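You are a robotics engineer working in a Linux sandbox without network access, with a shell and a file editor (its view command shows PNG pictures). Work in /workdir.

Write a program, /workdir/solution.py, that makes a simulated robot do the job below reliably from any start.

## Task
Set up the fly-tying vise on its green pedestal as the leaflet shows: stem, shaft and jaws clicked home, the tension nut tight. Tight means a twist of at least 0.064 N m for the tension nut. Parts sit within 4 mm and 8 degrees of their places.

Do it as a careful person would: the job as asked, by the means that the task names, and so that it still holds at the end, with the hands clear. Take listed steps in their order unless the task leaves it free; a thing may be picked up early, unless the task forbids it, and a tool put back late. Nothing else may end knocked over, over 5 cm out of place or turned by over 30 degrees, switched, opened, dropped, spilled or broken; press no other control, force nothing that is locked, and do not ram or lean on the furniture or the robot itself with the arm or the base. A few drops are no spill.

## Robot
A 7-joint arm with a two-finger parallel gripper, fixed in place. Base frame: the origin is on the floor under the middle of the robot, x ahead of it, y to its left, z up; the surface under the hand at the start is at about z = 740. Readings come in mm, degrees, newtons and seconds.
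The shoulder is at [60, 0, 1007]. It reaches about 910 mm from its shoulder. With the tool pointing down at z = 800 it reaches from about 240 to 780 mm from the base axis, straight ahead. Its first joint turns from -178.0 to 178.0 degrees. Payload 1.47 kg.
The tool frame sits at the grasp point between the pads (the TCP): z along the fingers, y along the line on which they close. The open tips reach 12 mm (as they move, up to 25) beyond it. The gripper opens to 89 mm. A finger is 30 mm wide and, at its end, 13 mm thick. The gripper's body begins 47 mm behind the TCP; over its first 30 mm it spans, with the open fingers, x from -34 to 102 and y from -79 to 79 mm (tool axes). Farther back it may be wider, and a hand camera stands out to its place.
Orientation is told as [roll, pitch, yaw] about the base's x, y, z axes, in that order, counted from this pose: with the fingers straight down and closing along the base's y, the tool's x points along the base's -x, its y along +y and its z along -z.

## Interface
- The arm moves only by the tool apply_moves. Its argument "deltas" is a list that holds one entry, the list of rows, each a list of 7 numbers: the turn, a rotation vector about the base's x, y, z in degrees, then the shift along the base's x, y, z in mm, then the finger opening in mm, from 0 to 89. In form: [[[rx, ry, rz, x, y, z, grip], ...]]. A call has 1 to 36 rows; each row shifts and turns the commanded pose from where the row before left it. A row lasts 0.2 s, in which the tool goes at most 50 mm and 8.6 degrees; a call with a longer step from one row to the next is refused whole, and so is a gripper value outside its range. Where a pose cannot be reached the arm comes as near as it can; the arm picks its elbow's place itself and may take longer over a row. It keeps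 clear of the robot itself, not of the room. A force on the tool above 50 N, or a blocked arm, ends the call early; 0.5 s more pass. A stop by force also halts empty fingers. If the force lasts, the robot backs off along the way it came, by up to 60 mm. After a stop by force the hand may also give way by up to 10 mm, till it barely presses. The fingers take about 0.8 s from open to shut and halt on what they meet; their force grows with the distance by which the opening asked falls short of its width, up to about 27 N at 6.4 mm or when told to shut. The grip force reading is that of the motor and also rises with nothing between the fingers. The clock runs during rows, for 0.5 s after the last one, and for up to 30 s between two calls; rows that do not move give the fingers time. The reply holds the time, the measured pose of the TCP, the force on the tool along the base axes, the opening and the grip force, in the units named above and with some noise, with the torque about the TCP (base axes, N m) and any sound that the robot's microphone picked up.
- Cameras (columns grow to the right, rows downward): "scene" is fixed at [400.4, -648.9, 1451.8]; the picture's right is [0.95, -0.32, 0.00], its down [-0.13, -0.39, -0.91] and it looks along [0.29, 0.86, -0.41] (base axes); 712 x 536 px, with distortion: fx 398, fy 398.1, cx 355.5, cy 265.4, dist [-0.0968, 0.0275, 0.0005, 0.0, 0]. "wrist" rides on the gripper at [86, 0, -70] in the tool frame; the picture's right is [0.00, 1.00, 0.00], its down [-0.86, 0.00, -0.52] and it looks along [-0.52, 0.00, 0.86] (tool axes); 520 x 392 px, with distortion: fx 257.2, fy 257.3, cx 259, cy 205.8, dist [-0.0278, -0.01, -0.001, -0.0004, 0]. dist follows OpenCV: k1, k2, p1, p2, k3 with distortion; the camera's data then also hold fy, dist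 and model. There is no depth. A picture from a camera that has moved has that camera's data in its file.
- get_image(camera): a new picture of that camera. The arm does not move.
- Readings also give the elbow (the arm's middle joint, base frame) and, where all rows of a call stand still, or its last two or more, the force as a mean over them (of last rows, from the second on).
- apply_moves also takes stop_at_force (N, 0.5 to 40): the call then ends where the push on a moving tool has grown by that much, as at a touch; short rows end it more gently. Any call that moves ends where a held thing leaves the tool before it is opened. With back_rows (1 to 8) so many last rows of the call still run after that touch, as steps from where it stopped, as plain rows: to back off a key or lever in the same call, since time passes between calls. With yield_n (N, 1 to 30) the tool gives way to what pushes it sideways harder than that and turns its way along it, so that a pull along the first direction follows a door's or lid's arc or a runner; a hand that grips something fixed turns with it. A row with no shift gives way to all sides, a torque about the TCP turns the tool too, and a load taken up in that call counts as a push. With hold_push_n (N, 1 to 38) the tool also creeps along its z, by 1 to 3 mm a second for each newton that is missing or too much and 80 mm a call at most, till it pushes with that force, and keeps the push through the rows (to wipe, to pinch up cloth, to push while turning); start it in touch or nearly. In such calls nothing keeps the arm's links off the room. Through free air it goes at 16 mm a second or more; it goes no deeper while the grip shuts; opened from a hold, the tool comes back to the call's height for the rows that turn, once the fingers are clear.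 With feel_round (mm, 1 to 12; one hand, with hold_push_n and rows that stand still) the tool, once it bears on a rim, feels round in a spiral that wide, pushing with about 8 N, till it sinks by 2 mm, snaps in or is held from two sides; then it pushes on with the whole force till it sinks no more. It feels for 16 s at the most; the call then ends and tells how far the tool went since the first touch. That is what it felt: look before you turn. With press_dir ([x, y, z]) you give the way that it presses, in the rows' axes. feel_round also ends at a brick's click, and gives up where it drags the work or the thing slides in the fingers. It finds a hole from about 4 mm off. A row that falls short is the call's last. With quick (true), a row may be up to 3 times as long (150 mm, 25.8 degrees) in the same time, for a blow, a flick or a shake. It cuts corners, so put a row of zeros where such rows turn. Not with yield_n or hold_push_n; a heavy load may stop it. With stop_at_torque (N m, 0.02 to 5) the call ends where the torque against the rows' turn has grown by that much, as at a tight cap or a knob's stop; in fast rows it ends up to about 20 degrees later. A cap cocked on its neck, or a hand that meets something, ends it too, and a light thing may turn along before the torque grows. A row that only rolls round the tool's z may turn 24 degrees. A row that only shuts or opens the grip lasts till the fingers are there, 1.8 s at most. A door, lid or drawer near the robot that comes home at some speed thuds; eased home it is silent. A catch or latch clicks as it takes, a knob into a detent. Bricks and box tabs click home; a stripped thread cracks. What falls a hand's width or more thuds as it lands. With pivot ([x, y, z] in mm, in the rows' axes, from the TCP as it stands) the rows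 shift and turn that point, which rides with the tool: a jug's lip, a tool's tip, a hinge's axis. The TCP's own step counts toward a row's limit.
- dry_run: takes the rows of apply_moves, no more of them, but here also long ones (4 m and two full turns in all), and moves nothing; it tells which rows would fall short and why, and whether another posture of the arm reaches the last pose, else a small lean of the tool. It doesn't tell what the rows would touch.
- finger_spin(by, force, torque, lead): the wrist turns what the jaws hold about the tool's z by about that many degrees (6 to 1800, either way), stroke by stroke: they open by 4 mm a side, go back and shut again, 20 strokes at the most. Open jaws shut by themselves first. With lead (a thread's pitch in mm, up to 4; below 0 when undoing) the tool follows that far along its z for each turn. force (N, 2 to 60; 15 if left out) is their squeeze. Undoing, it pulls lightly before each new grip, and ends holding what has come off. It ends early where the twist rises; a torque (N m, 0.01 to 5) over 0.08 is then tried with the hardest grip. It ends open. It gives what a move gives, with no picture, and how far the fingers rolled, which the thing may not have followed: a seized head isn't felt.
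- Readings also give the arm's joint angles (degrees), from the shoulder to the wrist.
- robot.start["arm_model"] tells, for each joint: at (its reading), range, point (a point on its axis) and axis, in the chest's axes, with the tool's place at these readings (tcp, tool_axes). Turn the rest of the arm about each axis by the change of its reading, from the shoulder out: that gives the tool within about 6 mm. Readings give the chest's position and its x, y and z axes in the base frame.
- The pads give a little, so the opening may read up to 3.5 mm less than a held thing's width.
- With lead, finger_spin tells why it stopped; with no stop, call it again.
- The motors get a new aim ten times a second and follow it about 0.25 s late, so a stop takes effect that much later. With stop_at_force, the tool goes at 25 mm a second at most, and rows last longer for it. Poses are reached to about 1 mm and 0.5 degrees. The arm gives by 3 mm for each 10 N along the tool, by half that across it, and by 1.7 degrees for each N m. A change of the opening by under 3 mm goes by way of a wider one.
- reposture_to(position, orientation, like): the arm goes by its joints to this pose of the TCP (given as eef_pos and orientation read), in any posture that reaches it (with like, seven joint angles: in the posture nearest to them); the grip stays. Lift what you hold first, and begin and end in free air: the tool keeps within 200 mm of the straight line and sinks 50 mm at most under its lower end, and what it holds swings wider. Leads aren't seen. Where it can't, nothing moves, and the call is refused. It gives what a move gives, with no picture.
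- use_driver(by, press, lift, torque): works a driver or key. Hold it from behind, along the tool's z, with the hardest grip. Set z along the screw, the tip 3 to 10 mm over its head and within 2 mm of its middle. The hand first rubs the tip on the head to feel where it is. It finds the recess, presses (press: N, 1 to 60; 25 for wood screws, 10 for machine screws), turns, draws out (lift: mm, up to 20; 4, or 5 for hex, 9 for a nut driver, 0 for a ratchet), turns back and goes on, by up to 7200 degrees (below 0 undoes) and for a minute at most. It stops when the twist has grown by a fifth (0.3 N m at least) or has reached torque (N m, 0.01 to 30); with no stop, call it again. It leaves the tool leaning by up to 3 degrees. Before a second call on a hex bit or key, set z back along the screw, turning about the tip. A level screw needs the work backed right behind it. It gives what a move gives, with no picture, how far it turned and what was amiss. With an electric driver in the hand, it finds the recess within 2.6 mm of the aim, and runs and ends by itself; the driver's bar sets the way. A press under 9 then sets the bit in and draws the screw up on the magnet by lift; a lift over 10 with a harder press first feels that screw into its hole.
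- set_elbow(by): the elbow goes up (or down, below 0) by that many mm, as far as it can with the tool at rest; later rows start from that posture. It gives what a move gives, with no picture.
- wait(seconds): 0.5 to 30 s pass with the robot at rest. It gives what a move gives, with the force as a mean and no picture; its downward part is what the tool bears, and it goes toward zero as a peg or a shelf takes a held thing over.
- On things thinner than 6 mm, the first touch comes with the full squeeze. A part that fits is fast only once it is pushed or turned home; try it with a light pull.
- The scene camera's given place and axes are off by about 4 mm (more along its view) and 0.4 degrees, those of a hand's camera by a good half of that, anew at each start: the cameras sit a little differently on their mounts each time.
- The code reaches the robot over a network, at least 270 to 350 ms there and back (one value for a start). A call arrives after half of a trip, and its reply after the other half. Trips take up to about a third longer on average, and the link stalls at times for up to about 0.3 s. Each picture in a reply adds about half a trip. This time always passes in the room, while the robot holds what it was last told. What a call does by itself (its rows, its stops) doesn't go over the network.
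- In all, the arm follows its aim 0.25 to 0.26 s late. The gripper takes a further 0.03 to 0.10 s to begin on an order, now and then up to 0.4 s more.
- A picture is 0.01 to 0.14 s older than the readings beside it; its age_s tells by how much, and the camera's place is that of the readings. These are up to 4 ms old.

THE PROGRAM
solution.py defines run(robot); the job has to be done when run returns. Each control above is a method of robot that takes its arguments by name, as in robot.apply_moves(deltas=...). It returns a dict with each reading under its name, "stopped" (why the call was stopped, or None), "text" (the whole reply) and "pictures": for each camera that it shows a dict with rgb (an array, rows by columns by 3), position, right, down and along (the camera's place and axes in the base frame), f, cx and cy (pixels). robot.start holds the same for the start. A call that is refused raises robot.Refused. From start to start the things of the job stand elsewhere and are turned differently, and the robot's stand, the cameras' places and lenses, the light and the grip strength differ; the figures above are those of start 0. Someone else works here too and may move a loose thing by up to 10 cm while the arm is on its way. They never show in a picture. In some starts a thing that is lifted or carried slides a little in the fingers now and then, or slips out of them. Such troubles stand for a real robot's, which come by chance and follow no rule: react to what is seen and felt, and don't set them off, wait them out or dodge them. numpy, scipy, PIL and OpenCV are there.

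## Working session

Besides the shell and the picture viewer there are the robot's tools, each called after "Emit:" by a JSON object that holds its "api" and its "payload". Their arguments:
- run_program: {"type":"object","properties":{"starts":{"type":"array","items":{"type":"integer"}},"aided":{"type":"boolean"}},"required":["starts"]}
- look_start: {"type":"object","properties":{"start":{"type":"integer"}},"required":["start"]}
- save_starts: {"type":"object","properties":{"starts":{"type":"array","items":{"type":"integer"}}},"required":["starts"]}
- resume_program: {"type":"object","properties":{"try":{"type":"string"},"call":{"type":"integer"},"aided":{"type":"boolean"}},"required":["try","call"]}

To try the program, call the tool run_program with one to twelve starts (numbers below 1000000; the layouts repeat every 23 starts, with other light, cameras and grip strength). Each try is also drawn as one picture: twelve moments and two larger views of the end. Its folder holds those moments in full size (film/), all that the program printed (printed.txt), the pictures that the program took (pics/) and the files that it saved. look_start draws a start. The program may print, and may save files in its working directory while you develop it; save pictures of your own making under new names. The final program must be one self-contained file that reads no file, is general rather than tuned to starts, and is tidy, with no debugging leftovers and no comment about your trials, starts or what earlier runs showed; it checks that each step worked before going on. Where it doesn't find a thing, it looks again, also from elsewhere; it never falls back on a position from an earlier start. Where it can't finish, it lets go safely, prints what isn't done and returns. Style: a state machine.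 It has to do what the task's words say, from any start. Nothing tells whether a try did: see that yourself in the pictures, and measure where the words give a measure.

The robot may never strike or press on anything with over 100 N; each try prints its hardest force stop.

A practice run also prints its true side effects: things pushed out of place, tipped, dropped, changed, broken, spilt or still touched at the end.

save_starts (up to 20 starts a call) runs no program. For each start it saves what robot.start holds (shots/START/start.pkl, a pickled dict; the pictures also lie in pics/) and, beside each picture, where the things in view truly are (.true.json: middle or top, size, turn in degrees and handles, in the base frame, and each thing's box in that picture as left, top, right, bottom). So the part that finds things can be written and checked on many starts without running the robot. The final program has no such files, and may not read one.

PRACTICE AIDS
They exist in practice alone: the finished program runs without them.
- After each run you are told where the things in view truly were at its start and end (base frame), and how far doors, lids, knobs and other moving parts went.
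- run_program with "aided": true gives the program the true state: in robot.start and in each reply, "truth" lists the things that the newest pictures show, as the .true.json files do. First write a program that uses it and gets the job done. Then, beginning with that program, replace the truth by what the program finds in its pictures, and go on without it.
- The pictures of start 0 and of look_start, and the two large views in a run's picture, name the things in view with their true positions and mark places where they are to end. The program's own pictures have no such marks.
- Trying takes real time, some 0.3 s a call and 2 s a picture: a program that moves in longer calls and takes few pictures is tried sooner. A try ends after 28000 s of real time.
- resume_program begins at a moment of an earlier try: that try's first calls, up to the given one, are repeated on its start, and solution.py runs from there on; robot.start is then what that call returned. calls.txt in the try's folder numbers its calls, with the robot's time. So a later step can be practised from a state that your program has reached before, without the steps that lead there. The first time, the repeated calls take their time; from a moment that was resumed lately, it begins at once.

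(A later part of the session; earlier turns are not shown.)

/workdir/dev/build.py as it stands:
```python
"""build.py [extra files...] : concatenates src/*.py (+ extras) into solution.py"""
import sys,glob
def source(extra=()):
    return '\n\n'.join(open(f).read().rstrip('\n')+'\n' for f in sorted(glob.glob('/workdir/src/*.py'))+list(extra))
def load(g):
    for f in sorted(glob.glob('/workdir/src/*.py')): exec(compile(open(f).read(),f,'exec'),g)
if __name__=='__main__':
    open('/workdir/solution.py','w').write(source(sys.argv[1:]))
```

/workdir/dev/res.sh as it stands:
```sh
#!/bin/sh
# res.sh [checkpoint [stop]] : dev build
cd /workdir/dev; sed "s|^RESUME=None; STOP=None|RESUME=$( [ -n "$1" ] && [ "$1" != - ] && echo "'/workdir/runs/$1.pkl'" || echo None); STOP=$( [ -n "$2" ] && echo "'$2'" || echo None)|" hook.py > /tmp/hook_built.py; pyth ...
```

```bash
cd /workdir; sed -n 288,375p src/j_job.py; cat dev/x_drop.py; cat dev/ed.py
```

```text
    # States: one part -------------------------------------------------------

    def choose(self):
        pending = [part for part in PARTS.values() if part.name not in self.world.mounted]
        if self.loose and not self.load:
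            self.unchecked = self.loose[0]
        if self.unchecked:
            self.part, self.parking = self.unchecked, False
            return self.check
        if not pending:
            self.part = None
            return self.inspect
        if not self.load:
            self.parking = bool(self.to_park)
            self.part = PARTS[self.to_park[0]] if self.parking else pending[0]
            if not self.parking and self.part.name == "stem" and not self.turned:
                return self.turn_pedestal
        return self.aim

    def aim(self):
        """Measures the thing onto which the part goes, where it first meets it."""
        world, part = self.world, self.part
        while self.stale:
            self.sight_pedestal()
        if part.base != "pedestal" and part.base in world.mounted and not self.parking:
            goal, way = world.goal(part)
            cloud = apply(world.poses[part.base], world.shapes[part.base].cloud)
            entry = cloud[np.linalg.norm(cloud - goal[:3, 3] + part.depth * way, axis=1).argmin()]
            self.sight_mounted(part.base, entry + 10 * way)
        return self.plan if self.load else self.find

    def find(self):
        world, part = self.world, self.part
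        if part.name not in world.poses:
            return self.hunt
        middle = apply(world.poses[part.name], part.shape.middle)
        pictures = self.look_at(part.name, middle, 95 + 0.7 * part.shape.radius)
        for name, board in BOARDS.items():
            if cdist(apply(world.poses[name], board.cloud), [apply(world.poses[part.name], part.mark)]).min() < 45:
                match = fit(board, world.poses[name], (2, 2, 0.01, 0.01, 0.01, 0.3), pictures, world.screens(middle, (name,)))
                if match.score > 0.3:
                    world.move(name, match.at)
        match = close_match(part, world, pictures)
        self.last_seen[part.name] = middle
        if match.score < 0.36 - 0.01 * self.visits["find", part]:
            if match.score < 0.24:
                world.blanks.append((part.name, apply(world.poses[part.name], part.mark)))
            world.drop(part.name)
            return self.hunt
        world.put(part.name, part.shape, match.at)
        return self.find if norm(apply(match.at, part.shape.middle) - middle) > 15 else self.plan

    def hunt(self):
        """Looks round the place where the part was last seen; now and then also on the vise."""
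        world, name = self.world, self.part.name
        if name in self.last_seen:
            spot = vec(*self.last_seen.pop(name)[:2], TABLE + 10)
            pictures = self.look_at(name, spot, 215 + self.part.shape.radius, 5, (0, 15, 30))
            find_parts([name], pictures, world, CELLS[np.linalg.norm(CELLS - spot, axis=2) < 190], True)
        if name in world.poses:
            return self.find
        if name in world.handled and not self.parking and self.visits["hunt", self.part] % 3 == 2:
            self.suppose(world.goal(self.part)[0])
            return self.check
        return self.survey

    def plan(self):
        """Plans to put the part on; else to lay it, or a part that is in the way, elsewhere."""
        world, part = self.world, self.part
        choice = [self.grasp] if self.load else choices(world, part)
        if self.load and (self.loose or (self.setbacks[part] % 3 == 2 and part.name != PLATE)):
            self.parking = True
        self.transfer = None if self.parking else plan_fitting(world, part, choice)
        if not self.transfer and not self.load:
            if not can_take(world, part):
                self.stroke = plan_stroke(world, part)
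                if self.stroke:
                    return self.slide
                return self.clear_away(blocker(world, part, can_take, apply(world.poses[part.name], part.mark)))
            if not self.parking and not can_place(world, part):
                return self.clear_away(blocker(world, part, can_place, world.goal(part)[0][:3, 3]))
        if not self.transfer:
            self.parking = True
            self.transfer = plan_parking(world, part, choice, [world.poses["pedestal"]] + self.avoid)
        if not self.transfer:
            raise Setback("there is no place to lay it")
        self.grasp = self.transfer.grasp
_run=run
def tr(name):
    return [{k:v for k,v in t.items() if k not in('box','name')} for t in R.last if t['name']==TN[name]]
def drop_one(J,name,height):
    part=J.part=PARTS[name]; w=J.world; arm=J.arm; J.parking=True; J.visits.clear()
    st=J.find
    while st!=J.plan: st=st()
    for g in grasps(part):
        pk=sorted(picks(w,part,g),key=lambda p:p[0])
        if pk: break
    else: L('no pick',name); return
    cost,above,at=pk[0]; J.grasp=g; J.transfer=Transfer(g,at,at,-Z,0,above,above,0,0)
    if J.take()!=J.carry: return
    spot=free_poses(w,part,Z,[w.poses['pedestal']],1)[0]; c=apply(spot,part.shape.middle)
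    now=arm.tool@J.held; m=apply(now,part.shape.middle)
    T=turn(Z,wrap(bearing(c-SHOULDER)-bearing(m-SHOULDER)),SHOULDER); T=shift(c-apply(T,m)+height*Z)@T
    J.travel(J.posture(T@arm.tool,arm.joints)); J.held=None
    try: arm.fingers(60)
    except Setback: pass
    arm.rest(); J.last_seen[name]=arm.tool[:3,3]; J.exit=None
    st=J.hunt()
    L('DROP',name,tr(name))
    if st!=J.find: L('DROP not found'); return
    middle=apply(w.poses[name],part.shape.middle)
    P=J.look_at(name,middle,95+0.7*part.shape.radius); m=close_match(part,w,P); w.put(name,part.shape,m.at)
    dump('rest '+name,P,truth=tr(name))
    L('DROP',name,'%.2f'%m.score,'up',m.at[2,:3].round(2),'h %.1f'%w.height(part.shape,m.at),'fell',(apply(m.at,part.shape.middle)-c).round(),truth(name,m.at))

def refind(J,name):
    J.part=PARTS[name]; J.visits.clear(); st=J.find
    while st!=J.plan: st=st()
def edge_pinch(J,axis,width,push,off=0):
    w=J.world; arm=J.arm; at=w.poses[PLATE]; c=apply(at,PARTS[PLATE].shape.middle); lv=w.level(c[None])[0]
    across=unit(at[:3,:3]@axis*(1,1,0))
    tools=[pose(vec(*c[:2],lv)+tip_reach(min(width+6,89))*Z+off*np.cross(across,Z),frame(-Z,s*np.cross(across,Z))) for s in(1,-1)]
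    tool=min(tools,key=lambda t:(w.posture(t) or (0,99))[1])
    L('EDGE room',w.without(PLATE).hand_room(shift(Z)@tool,89))
    arm.fingers(min(width+6,89)); J.travel(J.posture(shift(30*Z)@tool,arm.joints))
    arm.move(shift(5*Z)@tool,3,4); arm.move(shift(-5*Z)@tool,.7,2)
    if push: arm.push(-Z,push,0)
    arm.fingers(0); L('EDGE',width,push,'closed',arm.opening)
    try: arm.move(shift(40*Z)@arm.aim,2,15)
    except Setback as e: L('EDGE',e)
    p=arm.look(); cv2.imwrite('edge%d_%d.jpg'%(width,R.n),p.rgb[:,:,::-1]); L('EDGE lifted',arm.opening,tr(PLATE))
    if arm.opening>width-5:
        try:
            arm.move(shift(40*Z)@arm.aim,20,15); arm.move(shift(-40*Z)@arm.aim,20,15); arm.look(); L('EDGE shaken',arm.opening,tr(PLATE))
            arm.move(shift(-42*Z)@arm.aim,2,3)
        except Setback as e: L('EDGE',e)
    try: arm.fingers(89)
    except Setback: pass
    arm.move(shift(50*Z)@arm.aim,3,10)
    refind(J,PLATE)
def holder(J):
    w=J.world; arm=J.arm; part=PARTS['jaws']; refind(J,'jaws'); J.parking=True
    for g in grasps(part):
        pk=sorted(picks(w,part,g),key=lambda p:p[0])
        if pk: break
    cost,above,at=pk[0]; J.grasp=g; J.transfer=Transfer(g,at,at,at[:3,0],19,above,above,0,0)
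    J.take(); J.parking=False; b=lambda:[(t['centre'],t['yaw']) for t in R.last if t['name']=='head parts board']
    for off in ((0,0,0),(0,1,0),(0,0,1),(0,-1,0),(0,0,-1),(0,2,0),(0,0,2),(0,-2,0)):
        o=shift(at[:3,:3]@off)
        J.hop(o@J.short_of(19)); ok=arm.move(o@J.short_of(1),.7,1.5); L('HOLDER',off,ok,'left %.1f'%J.left())
        if not ok: arm.push(J.transfer.way,1.5,12); L('HOLDER push left %.1f'%J.left())
        arm.look(); L('HOLDER board',b())
        arm.move(shift(-(20-J.left())*J.transfer.way)@arm.aim,2,8)
    J.hop(J.short_of(19)); arm.move(J.short_of(0),.7,1.5); J.parking=True; J.let_go()
def refusals(J):
    arm=J.arm; w=J.world
    A=vec(99,25,-121,123,-155,-74,54)
    for B in (vec(38.8,16.8,-50.7,105.2,-90,-1.6,64.3),vec(30.5,10.6,-34.6,112.4,-45.8,25.5,106.7),vec(42.1,21.2,-47.4,103.2,-63.1,22.5,36.8)):
        for goal in (A,B):
            try:
                for st in w.route(arm.joints,goal,arm.opening):
                    try: arm.jump(st)
                    except NoWay:
                        L('REF from',arm.joints,'to',st)
                        for sub in np.linspace(arm.joints,st,5)[1:]: arm.jump(sub); L('REF sub ok',arm.joints)
            except Setback as e: L('REF',e)
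def run(robot):
    global R,J
    n=int(os.getcwd().split('start')[-1])
    if n<100: return _run(robot)
    J=Job.__new__(Job); J.held=None; R=Recorder(robot,0); J.__init__(R)
    st=J.find_pedestal
    while st!=J.choose:
        try: st=st()
        except Setback: st=J.recover
    def plate():
        drop_one(J,PLATE,40)
        for a in ((Z,62.6,0),(X,84.5,0),(Z,62.6,6),(X,84.5,6),(X,84.5,3,15)): edge_pinch(J,*a)
    for f in (plate,)+((lambda:refusals(J),) if n==112 else (lambda:holder(J),)):
        try: f()
        except Exception as e:
            L('DROP ERR',traceback.format_exc()[-400:]); J.held=None
            try: J.arm.fingers(60); J.back_out()
            except Exception: pass
def sub(f,*pairs):
    f='/workdir/'+f; s=open(f).read()
    for a,b in zip(pairs[::2],pairs[1::2]):
        assert s.count(a)==1,(f,s.count(a),a[:70]); s=s.replace(a,b)
    open(f,'w').write(s)
def method(name,text,f='src/j_job.py',indent='    '):
    import re
    f='/workdir/'+f; s=open(f).read()
    m=re.search(r'^%sdef %s\(.*?(?=^%s[^\s)]|^\S|\Z)'%(indent,name,indent),s,re.S|re.M); assert m,name
    old=m.group(0); tail=old[len(old.rstrip('\n')):]
    open(f,'w').write(s[:m.start()]+text.strip('\n')+tail+s[m.end():] if text else s[:m.start()]+s[m.end():])
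def function(f,name,text): method(name,text,f,'')
```

```bash
cd /workdir/dev; ./res.sh; export OMP_NUM_THREADS=1; (for p in "red spool" "stacker cup" "stop collar" "spacer sleeve" washer "tension nut" stem shaft crank "bobbin cradle" "sight arm" jaws; do timeout 400 nice python t_mc.py 4 "$p" 2>&1 | tail -12; done > /tmp/mc_all.txt 2>&1 &) ; df -h /workdir | tail -1; du -sh /workdir/runs
```

```text
RESUME=None; STOP=None
/dev/vda        252G  3.2G   79G   4% /
1.7G	/workdir/runs
```

Emit:
{"api": "run_program", "payload": {"starts": [0,1,2,3,4,5], "aided": true}}

```text
start 0: the program ran to its end; ended at 2348 s after 1185 calls; force stops 0; side effects: none; picture: runs/050_start0/film.png
truly, at the start (base frame, mm): vise pedestal middle [276.0, 355.0, 759.0], turned -133.0 degrees; thread spool middle [294.0, 720.0, 754.0], turned 2.0 degrees; thread spool middle [40.0, 641.0, 762.0], turned -149.0 degrees; stacker cup middle [620.0, 366.0, 756.0], turned -18.0 degrees; stacker funnel middle [538.0, 3.0, 766.0], turned -96.0 degrees; stop collar middle [342.0, 593.0, 745.0], turned 34.0 degrees; bobbin cradle middle [471.0, 379.0, 784.0], turned -29.0 degrees; spacer sleeve middle [-76.0, 592.0, 747.0], turned 43.0 degrees; sight plate arm middle [137.0, 473.0, 759.0], turned 105.0 degrees; sight plate middle [172.0, 685.0, 779.0], turned -42.0 degrees; vise head middle [578.0, 254.0, 769.0], turned -137.0 degrees; friction washer middle [570.0, 426.0, 742.0], turned 97.0 degrees; crank handle middle [363.0, 230.0, 746.0], turned 40.0 degrees; vise stem middle [109.0, 728.0, 824.0], turned -42.0 degrees; rotary shaft middle [667.0, 160.0, 770.0], turned -137.0 degrees; tension nut middle [522.0, 132.0, 761.0], turned -47.0 degrees
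truly, at the end (base frame, mm): vise pedestal middle [263.0, 383.0, 759.0], turned 171.0 degrees; thread spool middle [290.0, 413.0, 770.0], turned -64.0 degrees; thread spool middle [251.0, 419.0, 770.0], turned 132.0 degrees; stacker cup middle [330.0, 405.0, 772.0], turned -52.0 degrees; stop collar middle [211.0, 373.0, 821.0], turned 46.0 degrees; bobbin cradle middle [280.0, 362.0, 869.0], turned 171.0 degrees; spacer sleeve middle [211.0, 373.0, 849.0], turned -12.0 degrees; sight plate arm middle [262.0, 344.0, 864.0], turned 171.0 degrees; sight plate middle [305.0, 313.0, 890.0], turned -8.0 degrees; vise head middle [212.0, 373.0, 912.0], turned 81.0 degrees; friction washer middle [196.0, 375.0, 920.0], turned -101.0 degrees; crank handle middle [190.0, 376.0, 950.0], turned -99.0 degrees; vise stem middle [211.0, 373.0, 832.0], turned -99.0 degrees; rotary shaft middle [219.0, 372.0, 905.0], turned 81.0 degrees; tension nut middle [179.0, 378.0, 921.0], turned 82.0 degrees; vise jaw middle [277.0, 366.0, 901.0], turned 81.0 degrees
The vise is set up.
calls 1185 t 2347 cpu 298 real 1949

start 1: the program ran to its end; ended at 2569 s after 1341 calls; force stops 0; side effects: none; picture: runs/050_start1/film.png
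truly, at the start (base frame, mm): vise pedestal middle [545.0, 237.0, 759.0], turned -135.0 degrees; thread spool middle [175.0, 629.0, 754.0], turned -150.0 degrees; thread spool middle [109.0, 578.0, 754.0], turned -67.0 degrees; stacker cup middle [696.0, 139.0, 764.0], turned 168.0 degrees; stacker funnel middle [463.0, 118.0, 758.0], turned 6.0 degrees; stop collar middle [60.0, 395.0, 745.0], turned -35.0 degrees; bobbin cradle middle [341.0, 209.0, 784.0], turned -32.0 degrees; spacer sleeve middle [382.0, 302.0, 748.0], turned 158.0 degrees; sight plate arm middle [401.0, 468.0, 756.0], turned -174.0 degrees; sight plate middle [303.0, 535.0, 779.0], turned -46.0 degrees; vise head middle [647.0, 148.0, 769.0], turned -134.0 degrees; friction washer middle [687.0, -1.0, 750.0], turned 45.0 degrees; crank handle middle [632.0, -114.0, 752.0], turned 85.0 degrees; vise stem middle [243.0, 582.0, 824.0], turned -46.0 degrees; rotary shaft middle [740.0, 58.0, 770.0], turned -134.0 degrees; tension nut middle [597.0, 22.0, 761.0], turned -44.0 degrees
truly, at the end (base frame, mm): vise pedestal middle [571.0, 261.0, 759.0], turned -124.0 degrees; thread spool middle [555.0, 297.0, 770.0], turned 163.0 degrees; thread spool middle [533.0, 264.0, 770.0], turned -107.0 degrees; stacker cup middle [579.0, 330.0, 772.0], turned 174.0 degrees; stacker funnel middle [579.0, 330.0, 782.0], turned 35.0 degrees; stop collar middle [558.0, 209.0, 821.0], turned -100.0 degrees; bobbin cradle middle [597.0, 267.0, 869.0], turned -124.0 degrees; sight plate arm middle [606.0, 243.0, 864.0], turned -124.0 degrees; sight plate middle [653.0, 268.0, 891.0], turned -124.0 degrees; vise head middle [558.0, 210.0, 912.0], turned 145.0 degrees; crank handle middle [545.0, 191.0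, 949.0], turned -35.0 degrees; vise stem middle [558.0, 209.0, 832.0], turned -124.0 degrees; rotary shaft middle [562.0, 216.0, 905.0], turned 145.0 degrees; tension nut middle [539.0, 182.0, 920.0], turned -34.0 degrees; vise jaw middle [593.0, 266.0, 902.0], turned 145.0 degrees; head parts board middle [648.0, 28.0, 764.0], turned -44.0 degrees
washer: the fingers closed to 0.0 mm instead of 19.6
The vise is set up.
calls 1341 t 2568 cpu 299 real 2083

start 2: the program ran to its end; ended at 2434 s after 1279 calls; force stops 0; side effects: none; picture: runs/050_start2/film.png
truly, at the start (base frame, mm): vise pedestal middle [512.0, -35.0, 759.0], turned -6.0 degrees; thread spool middle [289.0, 455.0, 754.0], turned -110.0 degrees; thread spool middle [263.0, 116.0, 754.0], turned 118.0 degrees; stacker cup middle [468.0, 82.0, 756.0], turned 149.0 degrees; stacker funnel middle [312.0, -118.0, 758.0], turned 23.0 degrees; stop collar middle [598.0, 186.0, 745.0], turned -120.0 degrees; bobbin cradle middle [360.0, 259.0, 792.0], turned -90.0 degrees; spacer sleeve middle [560.0, 111.0, 748.0], turned 55.0 degrees; sight plate arm middle [322.0, 5.0, 751.0], turned 168.0 degrees; sight plate middle [500.0, 304.0, 779.0], turned -90.0 degrees; vise head middle [524.0, -246.0, 769.0], turned 168.0 degrees; friction washer middle [452.0, -328.0, 750.0], turned -66.0 degrees; crank handle middle [298.0, -375.0, 754.0], turned -168.0 degrees; vise stem middle [490.0, 379.0, 824.0], turned -90.0 degrees; rotary shaft middle [498.0, -372.0, 770.0], turned 168.0 degrees; tension nut middle [391.0, -270.0, 761.0], turned -102.0 degrees
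truly, at the end (base frame, mm): vise pedestal middle [471.0, -39.0, 759.0], turned -85.0 degrees; thread spool middle [436.0, -20.0, 770.0], turned 96.0 degrees; thread spool middle [439.0, -60.0, 770.0], turned 11.0 degrees; stacker cup middle [434.0, 21.0, 772.0], turned 47.0 degrees; stacker funnel middle [434.0, 21.0, 782.0], turned -43.0 degrees; stop collar middle [494.0, -87.0, 821.0], turned -155.0 degrees; bobbin cradle middle [488.0, -17.0, 869.0], turned -85.0 degrees; spacer sleeve middle [494.0, -87.0, 849.0], turned 32.0 degrees; sight plate arm middle [508.0, -31.0, 864.0], turned -84.0 degrees; sight plate middle [527.0, 20.0, 890.0], turned -83.0 degrees; vise head middle [493.0, -86.0, 912.0], turned -173.0 degrees; crank handle middle [497.0, -108.0, 950.0], turned 7.0 degrees; vise stem middle [494.0, -87.0, 832.0], turned -173.0 degrees; rotary shaft middle [492.0, -79.0, 905.0], turned -173.0 degrees; tension nut middle [498.0, -119.0, 921.0], turned -171.0 degrees; vise jaw middle [482.0, -21.0, 901.0], turned -173.0 degrees
sight arm: the arm refused a move (it found no way there; nothing moved)
sight plate: the hand has no room
The vise is set up.
calls 1273 t 2433 cpu 336 real 1946

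start 3: the program ran to its end; ended at 2429 s after 1288 calls; force stops 0; side effects: none; picture: runs/050_start3/film.png
truly, at the start (base frame, mm): vise pedestal middle [484.0, 348.0, 759.0], turned -115.0 degrees; thread spool middle [85.0, 608.0, 754.0], turned 56.0 degrees; thread spool middle [345.0, 498.0, 762.0], turned 65.0 degrees; stacker cup middle [469.0, 131.0, 756.0], turned -133.0 degrees; stacker funnel middle [435.0, 170.0, 758.0], turned -108.0 degrees; stop collar middle [150.0, 707.0, 745.0], turned 122.0 degrees; bobbin cradle middle [349.0, 236.0, 784.0], turned 98.0 degrees; spacer sleeve middle [221.0, 602.0, 756.0], turned -40.0 degrees; sight plate arm middle [46.0, 431.0, 751.0], turned -44.0 degrees; sight plate middle [307.0, 609.0, 779.0], turned -50.0 degrees; vise head middle [666.0, 199.0, 769.0], turned -139.0 degrees; friction washer middle [696.0, -51.0, 750.0], turned 148.0 degrees; crank handle middle [750.0, 197.0, 750.0], turned 103.0 degrees; vise stem middle [251.0, 660.0, 824.0], turned -50.0 degrees; rotary shaft middle [751.0, 102.0, 770.0], turned -139.0 degrees; tension nut middle [606.0, 79.0, 761.0], turned -49.0 degrees
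truly, at the end (base frame, mm): vise pedestal middle [481.0, 279.0, 759.0], turned -105.0 degrees; thread spool middle [455.0, 308.0, 770.0], turned 9.0 degrees; thread spool middle [444.0, 270.0, 770.0], turned 56.0 degrees; stacker cup middle [467.0, 347.0, 772.0], turned -112.0 degrees; stacker funnel middle [468.0, 347.0, 782.0], turned -63.0 degrees; stop collar middle [485.0, 226.0, 821.0], turned 73.0 degrees; bobbin cradle middle [503.0, 293.0, 869.0], turned -105.0 degrees; spacer sleeve middle [485.0, 226.0, 849.0], turned -85.0 degrees; sight plate arm middle [519.0, 273.0, 864.0], turned -105.0 degrees; sight plate middle [556.0, 313.0, 890.0], turned -104.0 degrees; vise head middle [486.0, 227.0, 912.0], turned 165.0 degrees; friction washer middle [482.0, 210.0, 920.0], turned -12.0 degrees; crank handle middle [480.0, 204.0, 949.0], turned -16.0 degrees; vise stem middle [485.0, 226.0, 832.0], turned -105.0 degrees; rotary shaft middle [488.0, 233.0, 905.0], turned 165.0 degrees; tension nut middle [477.0, 194.0, 920.0], turned -15.0 degrees
table: the pedestal is not where it was
The vise is set up.
calls 1288 t 2428 cpu 303 real 1969

start 4: the program ran to its end; ended at 2685 s after 1364 calls; force stops 0; side effects: none; picture: runs/050_start4/film.png
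truly, at the start (base frame, mm): vise pedestal middle [533.0, 262.0, 759.0], turned 63.0 degrees; thread spool middle [101.0, 613.0, 754.0], turned -55.0 degrees; thread spool middle [388.0, 296.0, 754.0], turned -91.0 degrees; stacker cup middle [556.0, -10.0, 756.0], turned 65.0 degrees; stacker funnel middle [703.0, 333.0, 758.0], turned -62.0 degrees; stop collar middle [186.0, 661.0, 745.0], turned 141.0 degrees; bobbin cradle middle [618.0, 428.0, 784.0], turned 143.0 degrees; spacer sleeve middle [308.0, 506.0, 756.0], turned -55.0 degrees; sight plate arm middle [446.0, 424.0, 751.0], turned -108.0 degrees; sight plate middle [354.0, 608.0, 779.0], turned -45.0 degrees; vise head middle [712.0, 187.0, 769.0], turned -129.0 degrees; friction washer middle [772.0, 166.0, 750.0], turned -8.0 degrees; crank handle middle [492.0, 100.0, 746.0], turned 65.0 degrees; vise stem middle [294.0, 654.0, 824.0], turned -45.0 degrees; rotary shaft middle [813.0, 106.0, 770.0], turned -129.0 degrees; tension nut middle [674.0, 57.0, 761.0], turned -39.0 degrees
truly, at the end (base frame, mm): vise pedestal middle [455.0, 241.0, 759.0], turned 113.0 degrees; thread spool middle [495.0, 234.0, 770.0], turned -56.0 degrees; thread spool middle [479.0, 270.0, 770.0], turned -55.0 degrees; stacker cup middle [509.0, 195.0, 772.0], turned 153.0 degrees; stacker funnel middle [509.0, 196.0, 782.0], turned -24.0 degrees; bobbin cradle middle [445.0, 215.0, 869.0], turned 112.0 degrees; sight plate arm middle [421.0, 221.0, 864.0], turned 112.0 degrees; sight plate middle [416.0, 168.0, 891.0], turned -67.0 degrees; vise head middle [420.0, 279.0, 912.0], turned 24.0 degrees; crank handle middle [411.0, 300.0, 949.0], turned -156.0 degrees; vise stem middle [419.0, 280.0, 832.0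], turned -68.0 degrees; rotary shaft middle [422.0, 272.0, 905.0], turned 24.0 degrees; tension nut middle [406.0, 310.0, 920.0], turned 24.0 degrees; vise jaw middle [449.0, 220.0, 902.0], turned 24.0 degrees; stem parts board middle [293.0, 520.0, 754.0], turned -45.0 degrees
stop collar: it slipped out of the fingers
washer: it slipped out of the fingers
stem: it sticks 26.0 mm short of its place
The vise is set up.
calls 1364 t 2684 cpu 292 real 2187

start 5: the program ran to its end; ended at 3119 s after 1596 calls; force stops 0; side effects: none; picture: runs/050_start5/film.png
truly, at the start (base frame, mm): vise pedestal middle [485.0, 440.0, 759.0], turned 142.0 degrees; thread spool middle [329.0, 550.0, 762.0], turned -160.0 degrees; thread spool middle [113.0, 601.0, 762.0], turned 84.0 degrees; stacker cup middle [608.0, 67.0, 764.0], turned -69.0 degrees; stacker funnel middle [459.0, 123.0, 758.0], turned -77.0 degrees; stop collar middle [133.0, 467.0, 753.0], turned -106.0 degrees; bobbin cradle middle [354.0, 310.0, 784.0], turned 147.0 degrees; spacer sleeve middle [342.0, 726.0, 748.0], turned -163.0 degrees; sight plate arm middle [43.0, 681.0, 751.0], turned 163.0 degrees; sight plate middle [293.0, 625.0, 779.0], turned -49.0 degrees; vise head middle [683.0, 312.0, 769.0], turned -150.0 degrees; friction washer middle [590.0, 297.0, 750.0], turned 158.0 degrees; crank handle middle [722.0, 106.0, 751.0], turned -153.0 degrees; vise stem middle [236.0, 676.0, 824.0], turned -49.0 degrees; rotary shaft middle [748.0, 201.0, 770.0], turned -150.0 degrees; tension nut middle [601.0, 205.0, 761.0], turned -60.0 degrees
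truly, at the end (base frame, mm): vise pedestal middle [480.0, 423.0, 759.0], turned 155.0 degrees; thread spool middle [514.0, 444.0, 770.0], turned 179.0 degrees; thread spool middle [478.0, 461.0, 770.0], turned 51.0 degrees; stacker cup middle [550.0, 425.0, 772.0], turned -42.0 degrees; stacker funnel middle [550.0, 426.0, 782.0], turned -55.0 degrees; stop collar middle [427.0, 428.0, 821.0], turned -141.0 degrees; bobbin cradle middle [490.0, 398.0, 869.0], turned 155.0 degrees; spacer sleeve middle [427.0, 428.0, 848.0], turned -163.0 degrees; sight plate arm middle [468.0, 386.0, 864.0], turned 155.0 degrees; sight plate middle [502.0, 343.0, 890.0], turned -25.0 degrees; vise head middle [428.0, 427.0, 912.0], turned 65.0 degrees; friction washer middle [413.0, 434.0, 920.0], turned -115.0 degrees; crank handle middle [407.0, 437.0, 950.0], turned -115.0 degrees; vise stem middle [427.0, 428.0, 832.0], turned -115.0 degrees; rotary shaft middle [434.0, 425.0, 905.0], turned 65.0 degrees; tension nut middle [397.0, 442.0, 921.0], turned 64.0 degrees
stacker funnel: there is no place to look from
stacker funnel: there is no place to look from
stacker funnel: there is no place to look from
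stacker funnel: there is no place to look from
stacker funnel: there is no place to look from
stacker funnel: there is no place to look from
stacker funnel: there is no place to look from
stacker funnel: there is no place to look from
stacker funnel: there is no place to look from
stacker funnel: there is no place to look from
stacker funnel: there is no place to look from
stacker funnel: there is no place to look from
stacker funnel: there is no place to look from
Not done: stacker funnel.
calls 1596 t 3118 cpu 382 real 2448
```

```bash
cd /workdir/dev; cat /tmp/mc_all.txt; cat v.sh; grep -n "SETBACK" ../runs/050_start*/log.txt | cut -c1-170 | awk 'NR<10'; tail -n 70 ../runs/050_start5/log.txt | head -20 | cut -c1-200
```

```text
red spool 0 [0. 0. 1.] F F F F (9s)
red spool 1 [-0.6  0.8 -0. ] F F F F (20s)
stacker cup 0 [0. 0. 1.] F F F F (13s)
stacker cup 1 [-1.   0.2 -0. ] PF F PF F (68s)
stacker cup 2 [ 0. -0. -1.] PF PF PF PF (237s)
stop collar 0 [0. 0. 1.] F !hand has F F (133s)
stop collar 1 [-0.6  0.8 -0. ] F F F F (12s)
spacer sleeve 0 [0. 0. 1.] F F F F (6s)
spacer sleeve 1 [-1.   0.2 -0. ] F !hand has F F (230s)
washer 0 [0. 0. 1.] F SPF F F (12s)
tension nut 0 [0. 0. 1.] F PF PF F (8s)
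stem 1 [ 0.9 -0.4 -0. ] F F !hand has !hand has (59s)
stem 2 [ 0.4 -0.9 -0. ] F F BPF F (33s)
stem 3 [-0. -0. -1.] PF PF PF PF (29s)
shaft 1 [-0.5  0.   0.9] F F F F (18s)
shaft 2 [0. 1. 0.] !hand has PPPPPP? PPPPPP? !hand has (22s)
shaft 3 [ 0. -1.  0.] PPPPPP? PPPPPP? PPPPPP? PPPPPP? (88s)
shaft 4 [ 0.9 -0.  -0.4] !hand has !hand has PF PF (43s)
shaft 5 [-0.   0.1 -1. ] PPPPPP? PPPPPP? PPPPPP? PF (49s)
crank 0 [0. 0. 1.] PF F F !hand has (15s)
crank 1 [-0.1 -0.9  0.4] !hand has !hand has !hand has !hand has (1s)
crank 2 [-0.1  0.9  0.4] !hand has !hand has !hand has !hand has (1s)
crank 3 [-1.  0.  0.] F F F F (16s)
crank 4 [1. 0. 0.] F F F F (3s)
crank 5 [-0.  1. -0.] !hand has !hand has !hand has !hand has (1s)
bobbin cradle 0 [0. 0. 1.] F F F F (6s)
bobbin cradle 1 [0.1 1.  0.2] PF PF PF BPPPPF (16s)
bobbin cradle 2 [ 0.1 -1.   0.2] PF PF PF PPPPPP? (39s)
bobbin cradle 3 [-0.5  0.3 -0.8] PF PF PF PF (30s)
bobbin cradle 4 [-0.5 -0.3 -0.8] PPF PF PF PF (28s)
bobbin cradle 5 [-0.5 -0.  -0.9] PPPF PPF PF PPF (48s)
sight arm 0 [0. 0. 1.] F F F F (4s)
sight arm 1 [-0. -1.  0.] F F F F (6s)
sight arm 2 [0.4 0.9 0. ] PPPPPP? PPPPPP? PPPPPP? PPPPPP? (95s)
sight arm 3 [-0.1 -0.  -1. ] PF PF PF PF (24s)
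jaws 1 [0.6 0.1 0.8] !hand has !hand has PPPPPP? PPPPPP? (16s)
jaws 2 [0.6 0.3 0.7] !hand has !hand has !hand has !hand has (1s)
jaws 3 [ 0.3 -0.9  0.3] !hand has !hand has !hand has !hand has (1s)
jaws 4 [-0.  -1.  -0.1] PPPPPP? !hand has !hand has !hand has (14s)
jaws 5 [-0.1 -0.9 -0.3] !hand has !hand has !hand has !hand has (1s)
jaws 6 [-0.3  0.7 -0.7] !hand has !hand has !hand has !hand has (0s)
jaws 7 [-0.3  0.4 -0.9] !hand has !hand has !hand has !hand has (1s)
jaws 8 [-0.4 -0.3 -0.9] !hand has !hand has PPPPPP? PPPPPP? (43s)
jaws 9 [-0.4 -0.  -0.9] PPPPPP? PPPPPP? !hand has PPPPPP? (68s)
#!/bin/sh
# v.sh dir pattern [lines]: log from the first line matching pattern, terse
awk -v pat="$2" '$0 ~ pat {p=1} p' /workdir/runs/$1/log.txt | grep -v "repos.* op [0-9.]* $\|^> .* \(choose\|aim\|plan\|carry\|recover\|take\|find\|let_go\) \|n: 1, grip\|wait\|measure pedestal 0.[5-9]" | sed 's/  */ /g; s/sum: \[0.0, 0.0, 0.0\], //; s/hold_push_n/push/; s/stop_at_force/saf/; s/, grip: 0.0//; s/the tool went since the first touch/went/; s/the commanded pose is now the measured one//; s/the force on the tool changed by as much as was asked/touch/; s/it sank and bears again, or is held from two sides/sank/; s/ t [0-9.]* / /; s/apply //' | cut -c1-${W:-185} | head -${3:-30}
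../runs/050_start1/log.txt:846:! SETBACK 810 take washer the fingers closed to 0.0 mm instead of 19.6
../runs/050_start2/log.txt:629:! SETBACK 606 carry sight arm the arm refused a move (it found no way there; nothing moved)
../runs/050_start2/log.txt:1291:! SETBACK 1237 straighten sight plate the hand has no room
../runs/050_start3/log.txt:33:! SETBACK 50 calibrate None the pedestal is not where it was
../runs/050_start4/log.txt:314:! SETBACK 305 take stop collar it slipped out of the fingers
../runs/050_start4/log.txt:421:! SETBACK 403 carry washer it slipped out of the fingers
../runs/050_start4/log.txt:509:! SETBACK 481 put_on stem it sticks 26.0 mm short of its place
../runs/050_start5/log.txt:1344:! SETBACK 1296 check stacker funnel there is no place to look from
../runs/050_start5/log.txt:1363:! SETBACK 1310 check stacker funnel there is no place to look from
 measure sight arm 0.42 moved [ 0.  -0.  -0.1] [0.1 0.1 0.2] rel [ 1.  -0.4  0.1] r[-0.6 -4.2  0.2] err [-2.3  1.8 -1.1] 3
! SETBACK 1527 check stacker funnel there is no place to look from
> 1527 recover stacker funnel cpu 366
   1528 wait {seconds: 0.5} t 3003.2 [576.5, 298.1, 928.7] F [-0.7, 0.0, 0.6] op 89.1 
> 1528 choose stacker funnel cpu 366
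> 1528 check stacker funnel cpu 366
   1529 repos  t 3005.4 [451.4, 431.7, 1048.0] F [-0.6, 0.3, 0.4] op 89.1 
   1530 repos  t 3006.7 [452.5, 430.5, 998.2] F [-1.2, -1.1, 0.0] op 89.1 
   1532 repos  t 3010.3 [529.4, 273.7, 979.0] F [0.7, -0.6, 0.3] op 89.1 
   1533 repos  t 3011.5 [528.8, 273.5, 929.3] F [-0.2, 0.0, 0.2] op 89.1 
   1535 repos  t 3013.9 [529.1, 276.2, 977.6] F [0.4, -0.8, 0.1] op 89.1 
   1536 repos  t 3015.1 [529.9, 273.4, 1037.7] F [-0.4, 0.3, -0.1] op 89.1 
   1537 repos  t 3018.4 [453.0, 373.9, 1016.6] F [1.2, 0.5, -0.1] op 89.1 
   1538 repos  t 3020.9 [398.5, 486.1, 1087.7] F [0.5, 0.8, -0.8] op 89.1 
   1539 repos  t 3022.2 [398.4, 483.8, 1030.5] F [-0.3, 0.5, -0.5] op 89.1 
   1540 repos  t 3023.6 [397.1, 484.5, 979.5] F [-0.9, 0.2, -0.4] op 89.1 
 measure pedestal 0.41 moved [ 3.2 -1.5 -0. ] [-0.   0.   0.5]  err [ 1.8 -0.9 -0.2] 3
 measure pedestal 0.41 moved [ 3.1 -1.5 -0. ] [-0.   0.   0.5]  err [ 1.8 -0.9 -0.2] 3
 measure bobbin cradle 0.45 moved [-0.1  0.  -0. ] [ 0.  -0.1 -0.5] rel [ 1.3 -0.2 -0.6] r[ 0.1 -4.4 -0.5] err [ 1.8 -0.5 -2. ] 3
 measure sight arm 0.46 moved [-0.1  0.  -0. ] [-0.  -0.1 -0.6] rel [ 1.1 -0.4  0.1] r[-0.6 -4.1 -0.4] err [ 0.6 -0.2 -1.1] 3
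```

```bash
cd /workdir; cat src/b_kinematics.py; grep -h "SETBACK.*slipped" runs/04[0-9]_*/log.txt runs/050*/log.txt | awk '{print $4,$5,$6}' | sort | uniq -c
```

```text
# ---------------------------------------------------------------------------
# The arm's kinematics and the hand's shape.
# ---------------------------------------------------------------------------

SHOULDER = vec(60, 0, 1007)
UPPER_ARM, FOREARM = vec(52.5, 0, 293), vec(-77.5, 0, 342.6)
WRIST_TO_FLANGE, FLANGE_TO_TCP = vec(-76, 0, 97), vec(0, 0, 149.8)
TOOL_TWIST = np.diag([-1.0, -1, 1])
TOOL_DOWN = np.diag([-1.0, 1, -1])
JOINT_LOW = vec(-170, -110, -170, 3, -170, -90, -170)
JOINT_HIGH = vec(170, 112, 170, 165, 170, 170, 170)
CAMERA_MOUNT = pose((85.5, 0, -70.3), rotation((-24.368, -24.367, 87.587)))
STRIDE = vec(70, 50, 70, 50, 60, 50, 90)
WIDE_OPEN = 89.0


def about(axis, angles):
    """Rotation matrices about y or z, one for each angle."""
    cos, sin = np.cos(np.radians(angles)), np.sin(np.radians(angles))
    result = np.zeros(np.shape(angles) + (3, 3))
    i, j, k = (2, 0, 1) if axis == "y" else (0, 1, 2)
    result[..., i, i] = result[..., j, j] = cos
    result[..., j, i], result[..., i, j], result[..., k, k] = sin, -sin, 1
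    return result


def forward(joints):
    """The tool's pose and the places of shoulder, elbow, wrist and flange."""
    q = np.moveaxis(np.asarray(joints, float), -1, 0)
    upper = about("z", q[0]) @ about("y", q[1]) @ about("z", q[2])
    fore = upper @ about("y", q[3])
    hand = fore @ about("z", q[4]) @ about("y", q[5])
    elbow = SHOULDER + upper @ UPPER_ARM
    wrist = elbow + fore @ FOREARM
    flange = wrist + hand @ WRIST_TO_FLANGE
    tool = np.zeros(q.shape[1:] + (4, 4))
    tool[..., :3, :3] = hand @ about("z", q[6]) @ TOOL_TWIST
    tool[..., :3, 3], tool[..., 3, 3] = flange + hand @ FLANGE_TO_TCP, 1
    return tool, np.stack([SHOULDER + 0 * elbow, elbow, wrist, flange], -2)


def triad(first, second):
    side = unit(np.cross(first, second))
    return np.stack([first, side, np.cross(first, side)], -1)


def postures(tool, rolls=np.arange(-168.0, 169, 2)):
    """The joint angles that reach the pose, for each angle of the last joint."""
    hand = tool[:3, :3] @ TOOL_TWIST @ about("z", -rolls)
    reach = tool[:3, 3] - hand @ (WRIST_TO_FLANGE + FLANGE_TO_TCP) - SHOULDER
    a, b = norm(UPPER_ARM), norm(FOREARM)
    bend = ((reach ** 2).sum(1) - a * a - b * b) / (2 * a * b)
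    q4 = angle_between(UPPER_ARM, FOREARM) + np.degrees(np.arccos(np.clip(bend, -1, 1)))
    elbow = about("y", q4)
    line, own_line = unit(reach), unit(UPPER_ARM + elbow @ FOREARM)
    cos = (own_line * elbow[:, :, 2]).sum(1)
    sin = np.sqrt(1 - cos ** 2)
    lean = (hand[:, :, 1] * line).sum(1)
    u = unit(hand[:, :, 1] - lean[:, None] * line)
    swivel = -cos * lean / np.maximum(sin * np.sqrt(1 - lean ** 2), 1e-9)
    keep = np.tile((np.abs(bend) < 0.985) & (np.abs(swivel) < 1), 2)
    if not keep.any():
        return np.zeros((0, 7))
    aside = np.cross(line, u) * np.sqrt(np.maximum(1 - swivel ** 2, 0))[:, None]
    fore = np.vstack([cos[:, None] * line + sin[:, None] * (swivel[:, None] * u + s * aside) for s in (1, -1)])[keep]
    index = np.tile(np.arange(len(rolls)), 2)[keep]
    upper = triad(line[index], fore) @ triad(own_line[index], elbow[index, :, 2]).transpose(0, 2, 1)
    rest = (upper @ elbow[index]).transpose(0, 2, 1) @ hand[index]
    q = np.degrees(np.c_[np.arctan2(upper[:, 1, 2], upper[:, 0, 2]), np.arccos(np.clip(upper[:, 2, 2], -1, 1)),
                         np.arctan2(upper[:, 2, 1], -upper[:, 2, 0]), np.radians(q4[index]),
                         np.arctan2(-rest[:, 0, 1], rest[:, 1, 1]), np.arctan2(-rest[:, 2, 0], rest[:, 2, 2]),
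                         np.radians(rolls[index])])
    q = np.vstack([q, wrap(q * vec(1, -1, 1, 1, 1, 1, 1) + vec(180, 0, 180, 0, 0, 0, 0))])
    return q[((q > JOINT_LOW) & (q < JOINT_HIGH)).all(1)]


def strain(joints):
    """How awkward postures are: elbow out to the side, joints near their ends."""
    places = forward(joints)[1]
    line = unit(places[..., 2, :] - SHOULDER)
    out = places[..., 1, :] - SHOULDER
    out = unit(out - line * (out * line).sum(-1, keepdims=True))
    swivel = np.degrees(np.arccos(np.clip((out * unit(Z - line * line[..., 2:])).sum(-1), -1, 1)))
    room = np.minimum(joints - JOINT_LOW, JOINT_HIGH - joints)
    return ((swivel / 45) ** 2 + (np.maximum(0, 1 - room / 25) ** 2).sum(-1) + (joints[..., 2] / 90) ** 2
            + (joints[..., 4] / 130) ** 2 + (np.maximum(0, 60 - joints[..., 3]) / 20) ** 2)


def stages(stops):
    """Postures along the straight lines between the stops, in strides that the
    arm takes without choosing another posture; a wrist bent far back needs short ones."""
    found = []
    for first, second in zip(stops, stops[1:]):
        line = np.linspace(first, second, 101)[1:]
        efforts = np.tile(np.abs(second - first) / STRIDE, (100, 1))
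        efforts[line[:, 5] < -20, 5] *= 3.3
        total = efforts.max(1).cumsum() / 100
        count = int(total[-1]) + 1
        found += [*line[np.searchsorted(total, total[-1] * np.arange(1, count) / count)], second]
    return found


def tip_reach(opening):
    """How far the finger tips stand beyond the TCP."""
    return np.sqrt(55 ** 2 - ((opening - 19) / 2) ** 2) - 29.8


def finger_tips(tool, opening):
    """The corners of the pads' ends."""
    return apply(tool, [(x, y * opening / 2, tip_reach(opening)) for x in (-15, 15) for y in (-1, 1)])


def hand_boxes(opening):
    """The hand as boxes in the tool frame: rows of low and high corners. The
    first four are the pads and their backs."""
    tip, half = tip_reach(opening), opening / 2
    fingers = [(-15, half, tip - 38, 15, half + 6, tip), (-15, half + 6, tip - 45, 15, half + 13, tip - 8),
               (-15, half, -50, 15, half + 27, tip - 38)]
    mirrored = [(x0, -y1, z0, x1, -y0, z1) for x0, y0, z0, x1, y1, z1 in fingers]
    body = [(-15, -84, -90, 15, 84, -45), (-37, -52, -150, 37, 52, -47), (-52, -35, -125, -30, 35, -80),
            (30, -18, -110, 114, 18, -62)]
    return np.array(fingers[:2] + mirrored[:2] + [fingers[2], mirrored[2]] + body, float).reshape(-1, 2, 3)


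def box_distances(boxes, points):
    """Signed distances, boxes by points."""
    outside = np.maximum(boxes[:, None, 0] - points, points - boxes[:, None, 1])
    return np.linalg.norm(np.maximum(outside, 0), axis=2) + np.minimum(outside.max(2), 0)


def box_corners(boxes):
    choice = np.array([(i, j, k) for i in (0, 1) for j in (0, 1) for k in (0, 1)])
    return boxes[:, choice, np.arange(3)]
      3 carry sight arm
      1 carry stacker cup
      3 carry stacker funnel
      1 carry washer it
      1 put_on sight plate
      1 take bobbin cradle
      1 take crank it
      2 take head it
      1 take stacker cup
      1 take stacker funnel
      1 take stop collar
```

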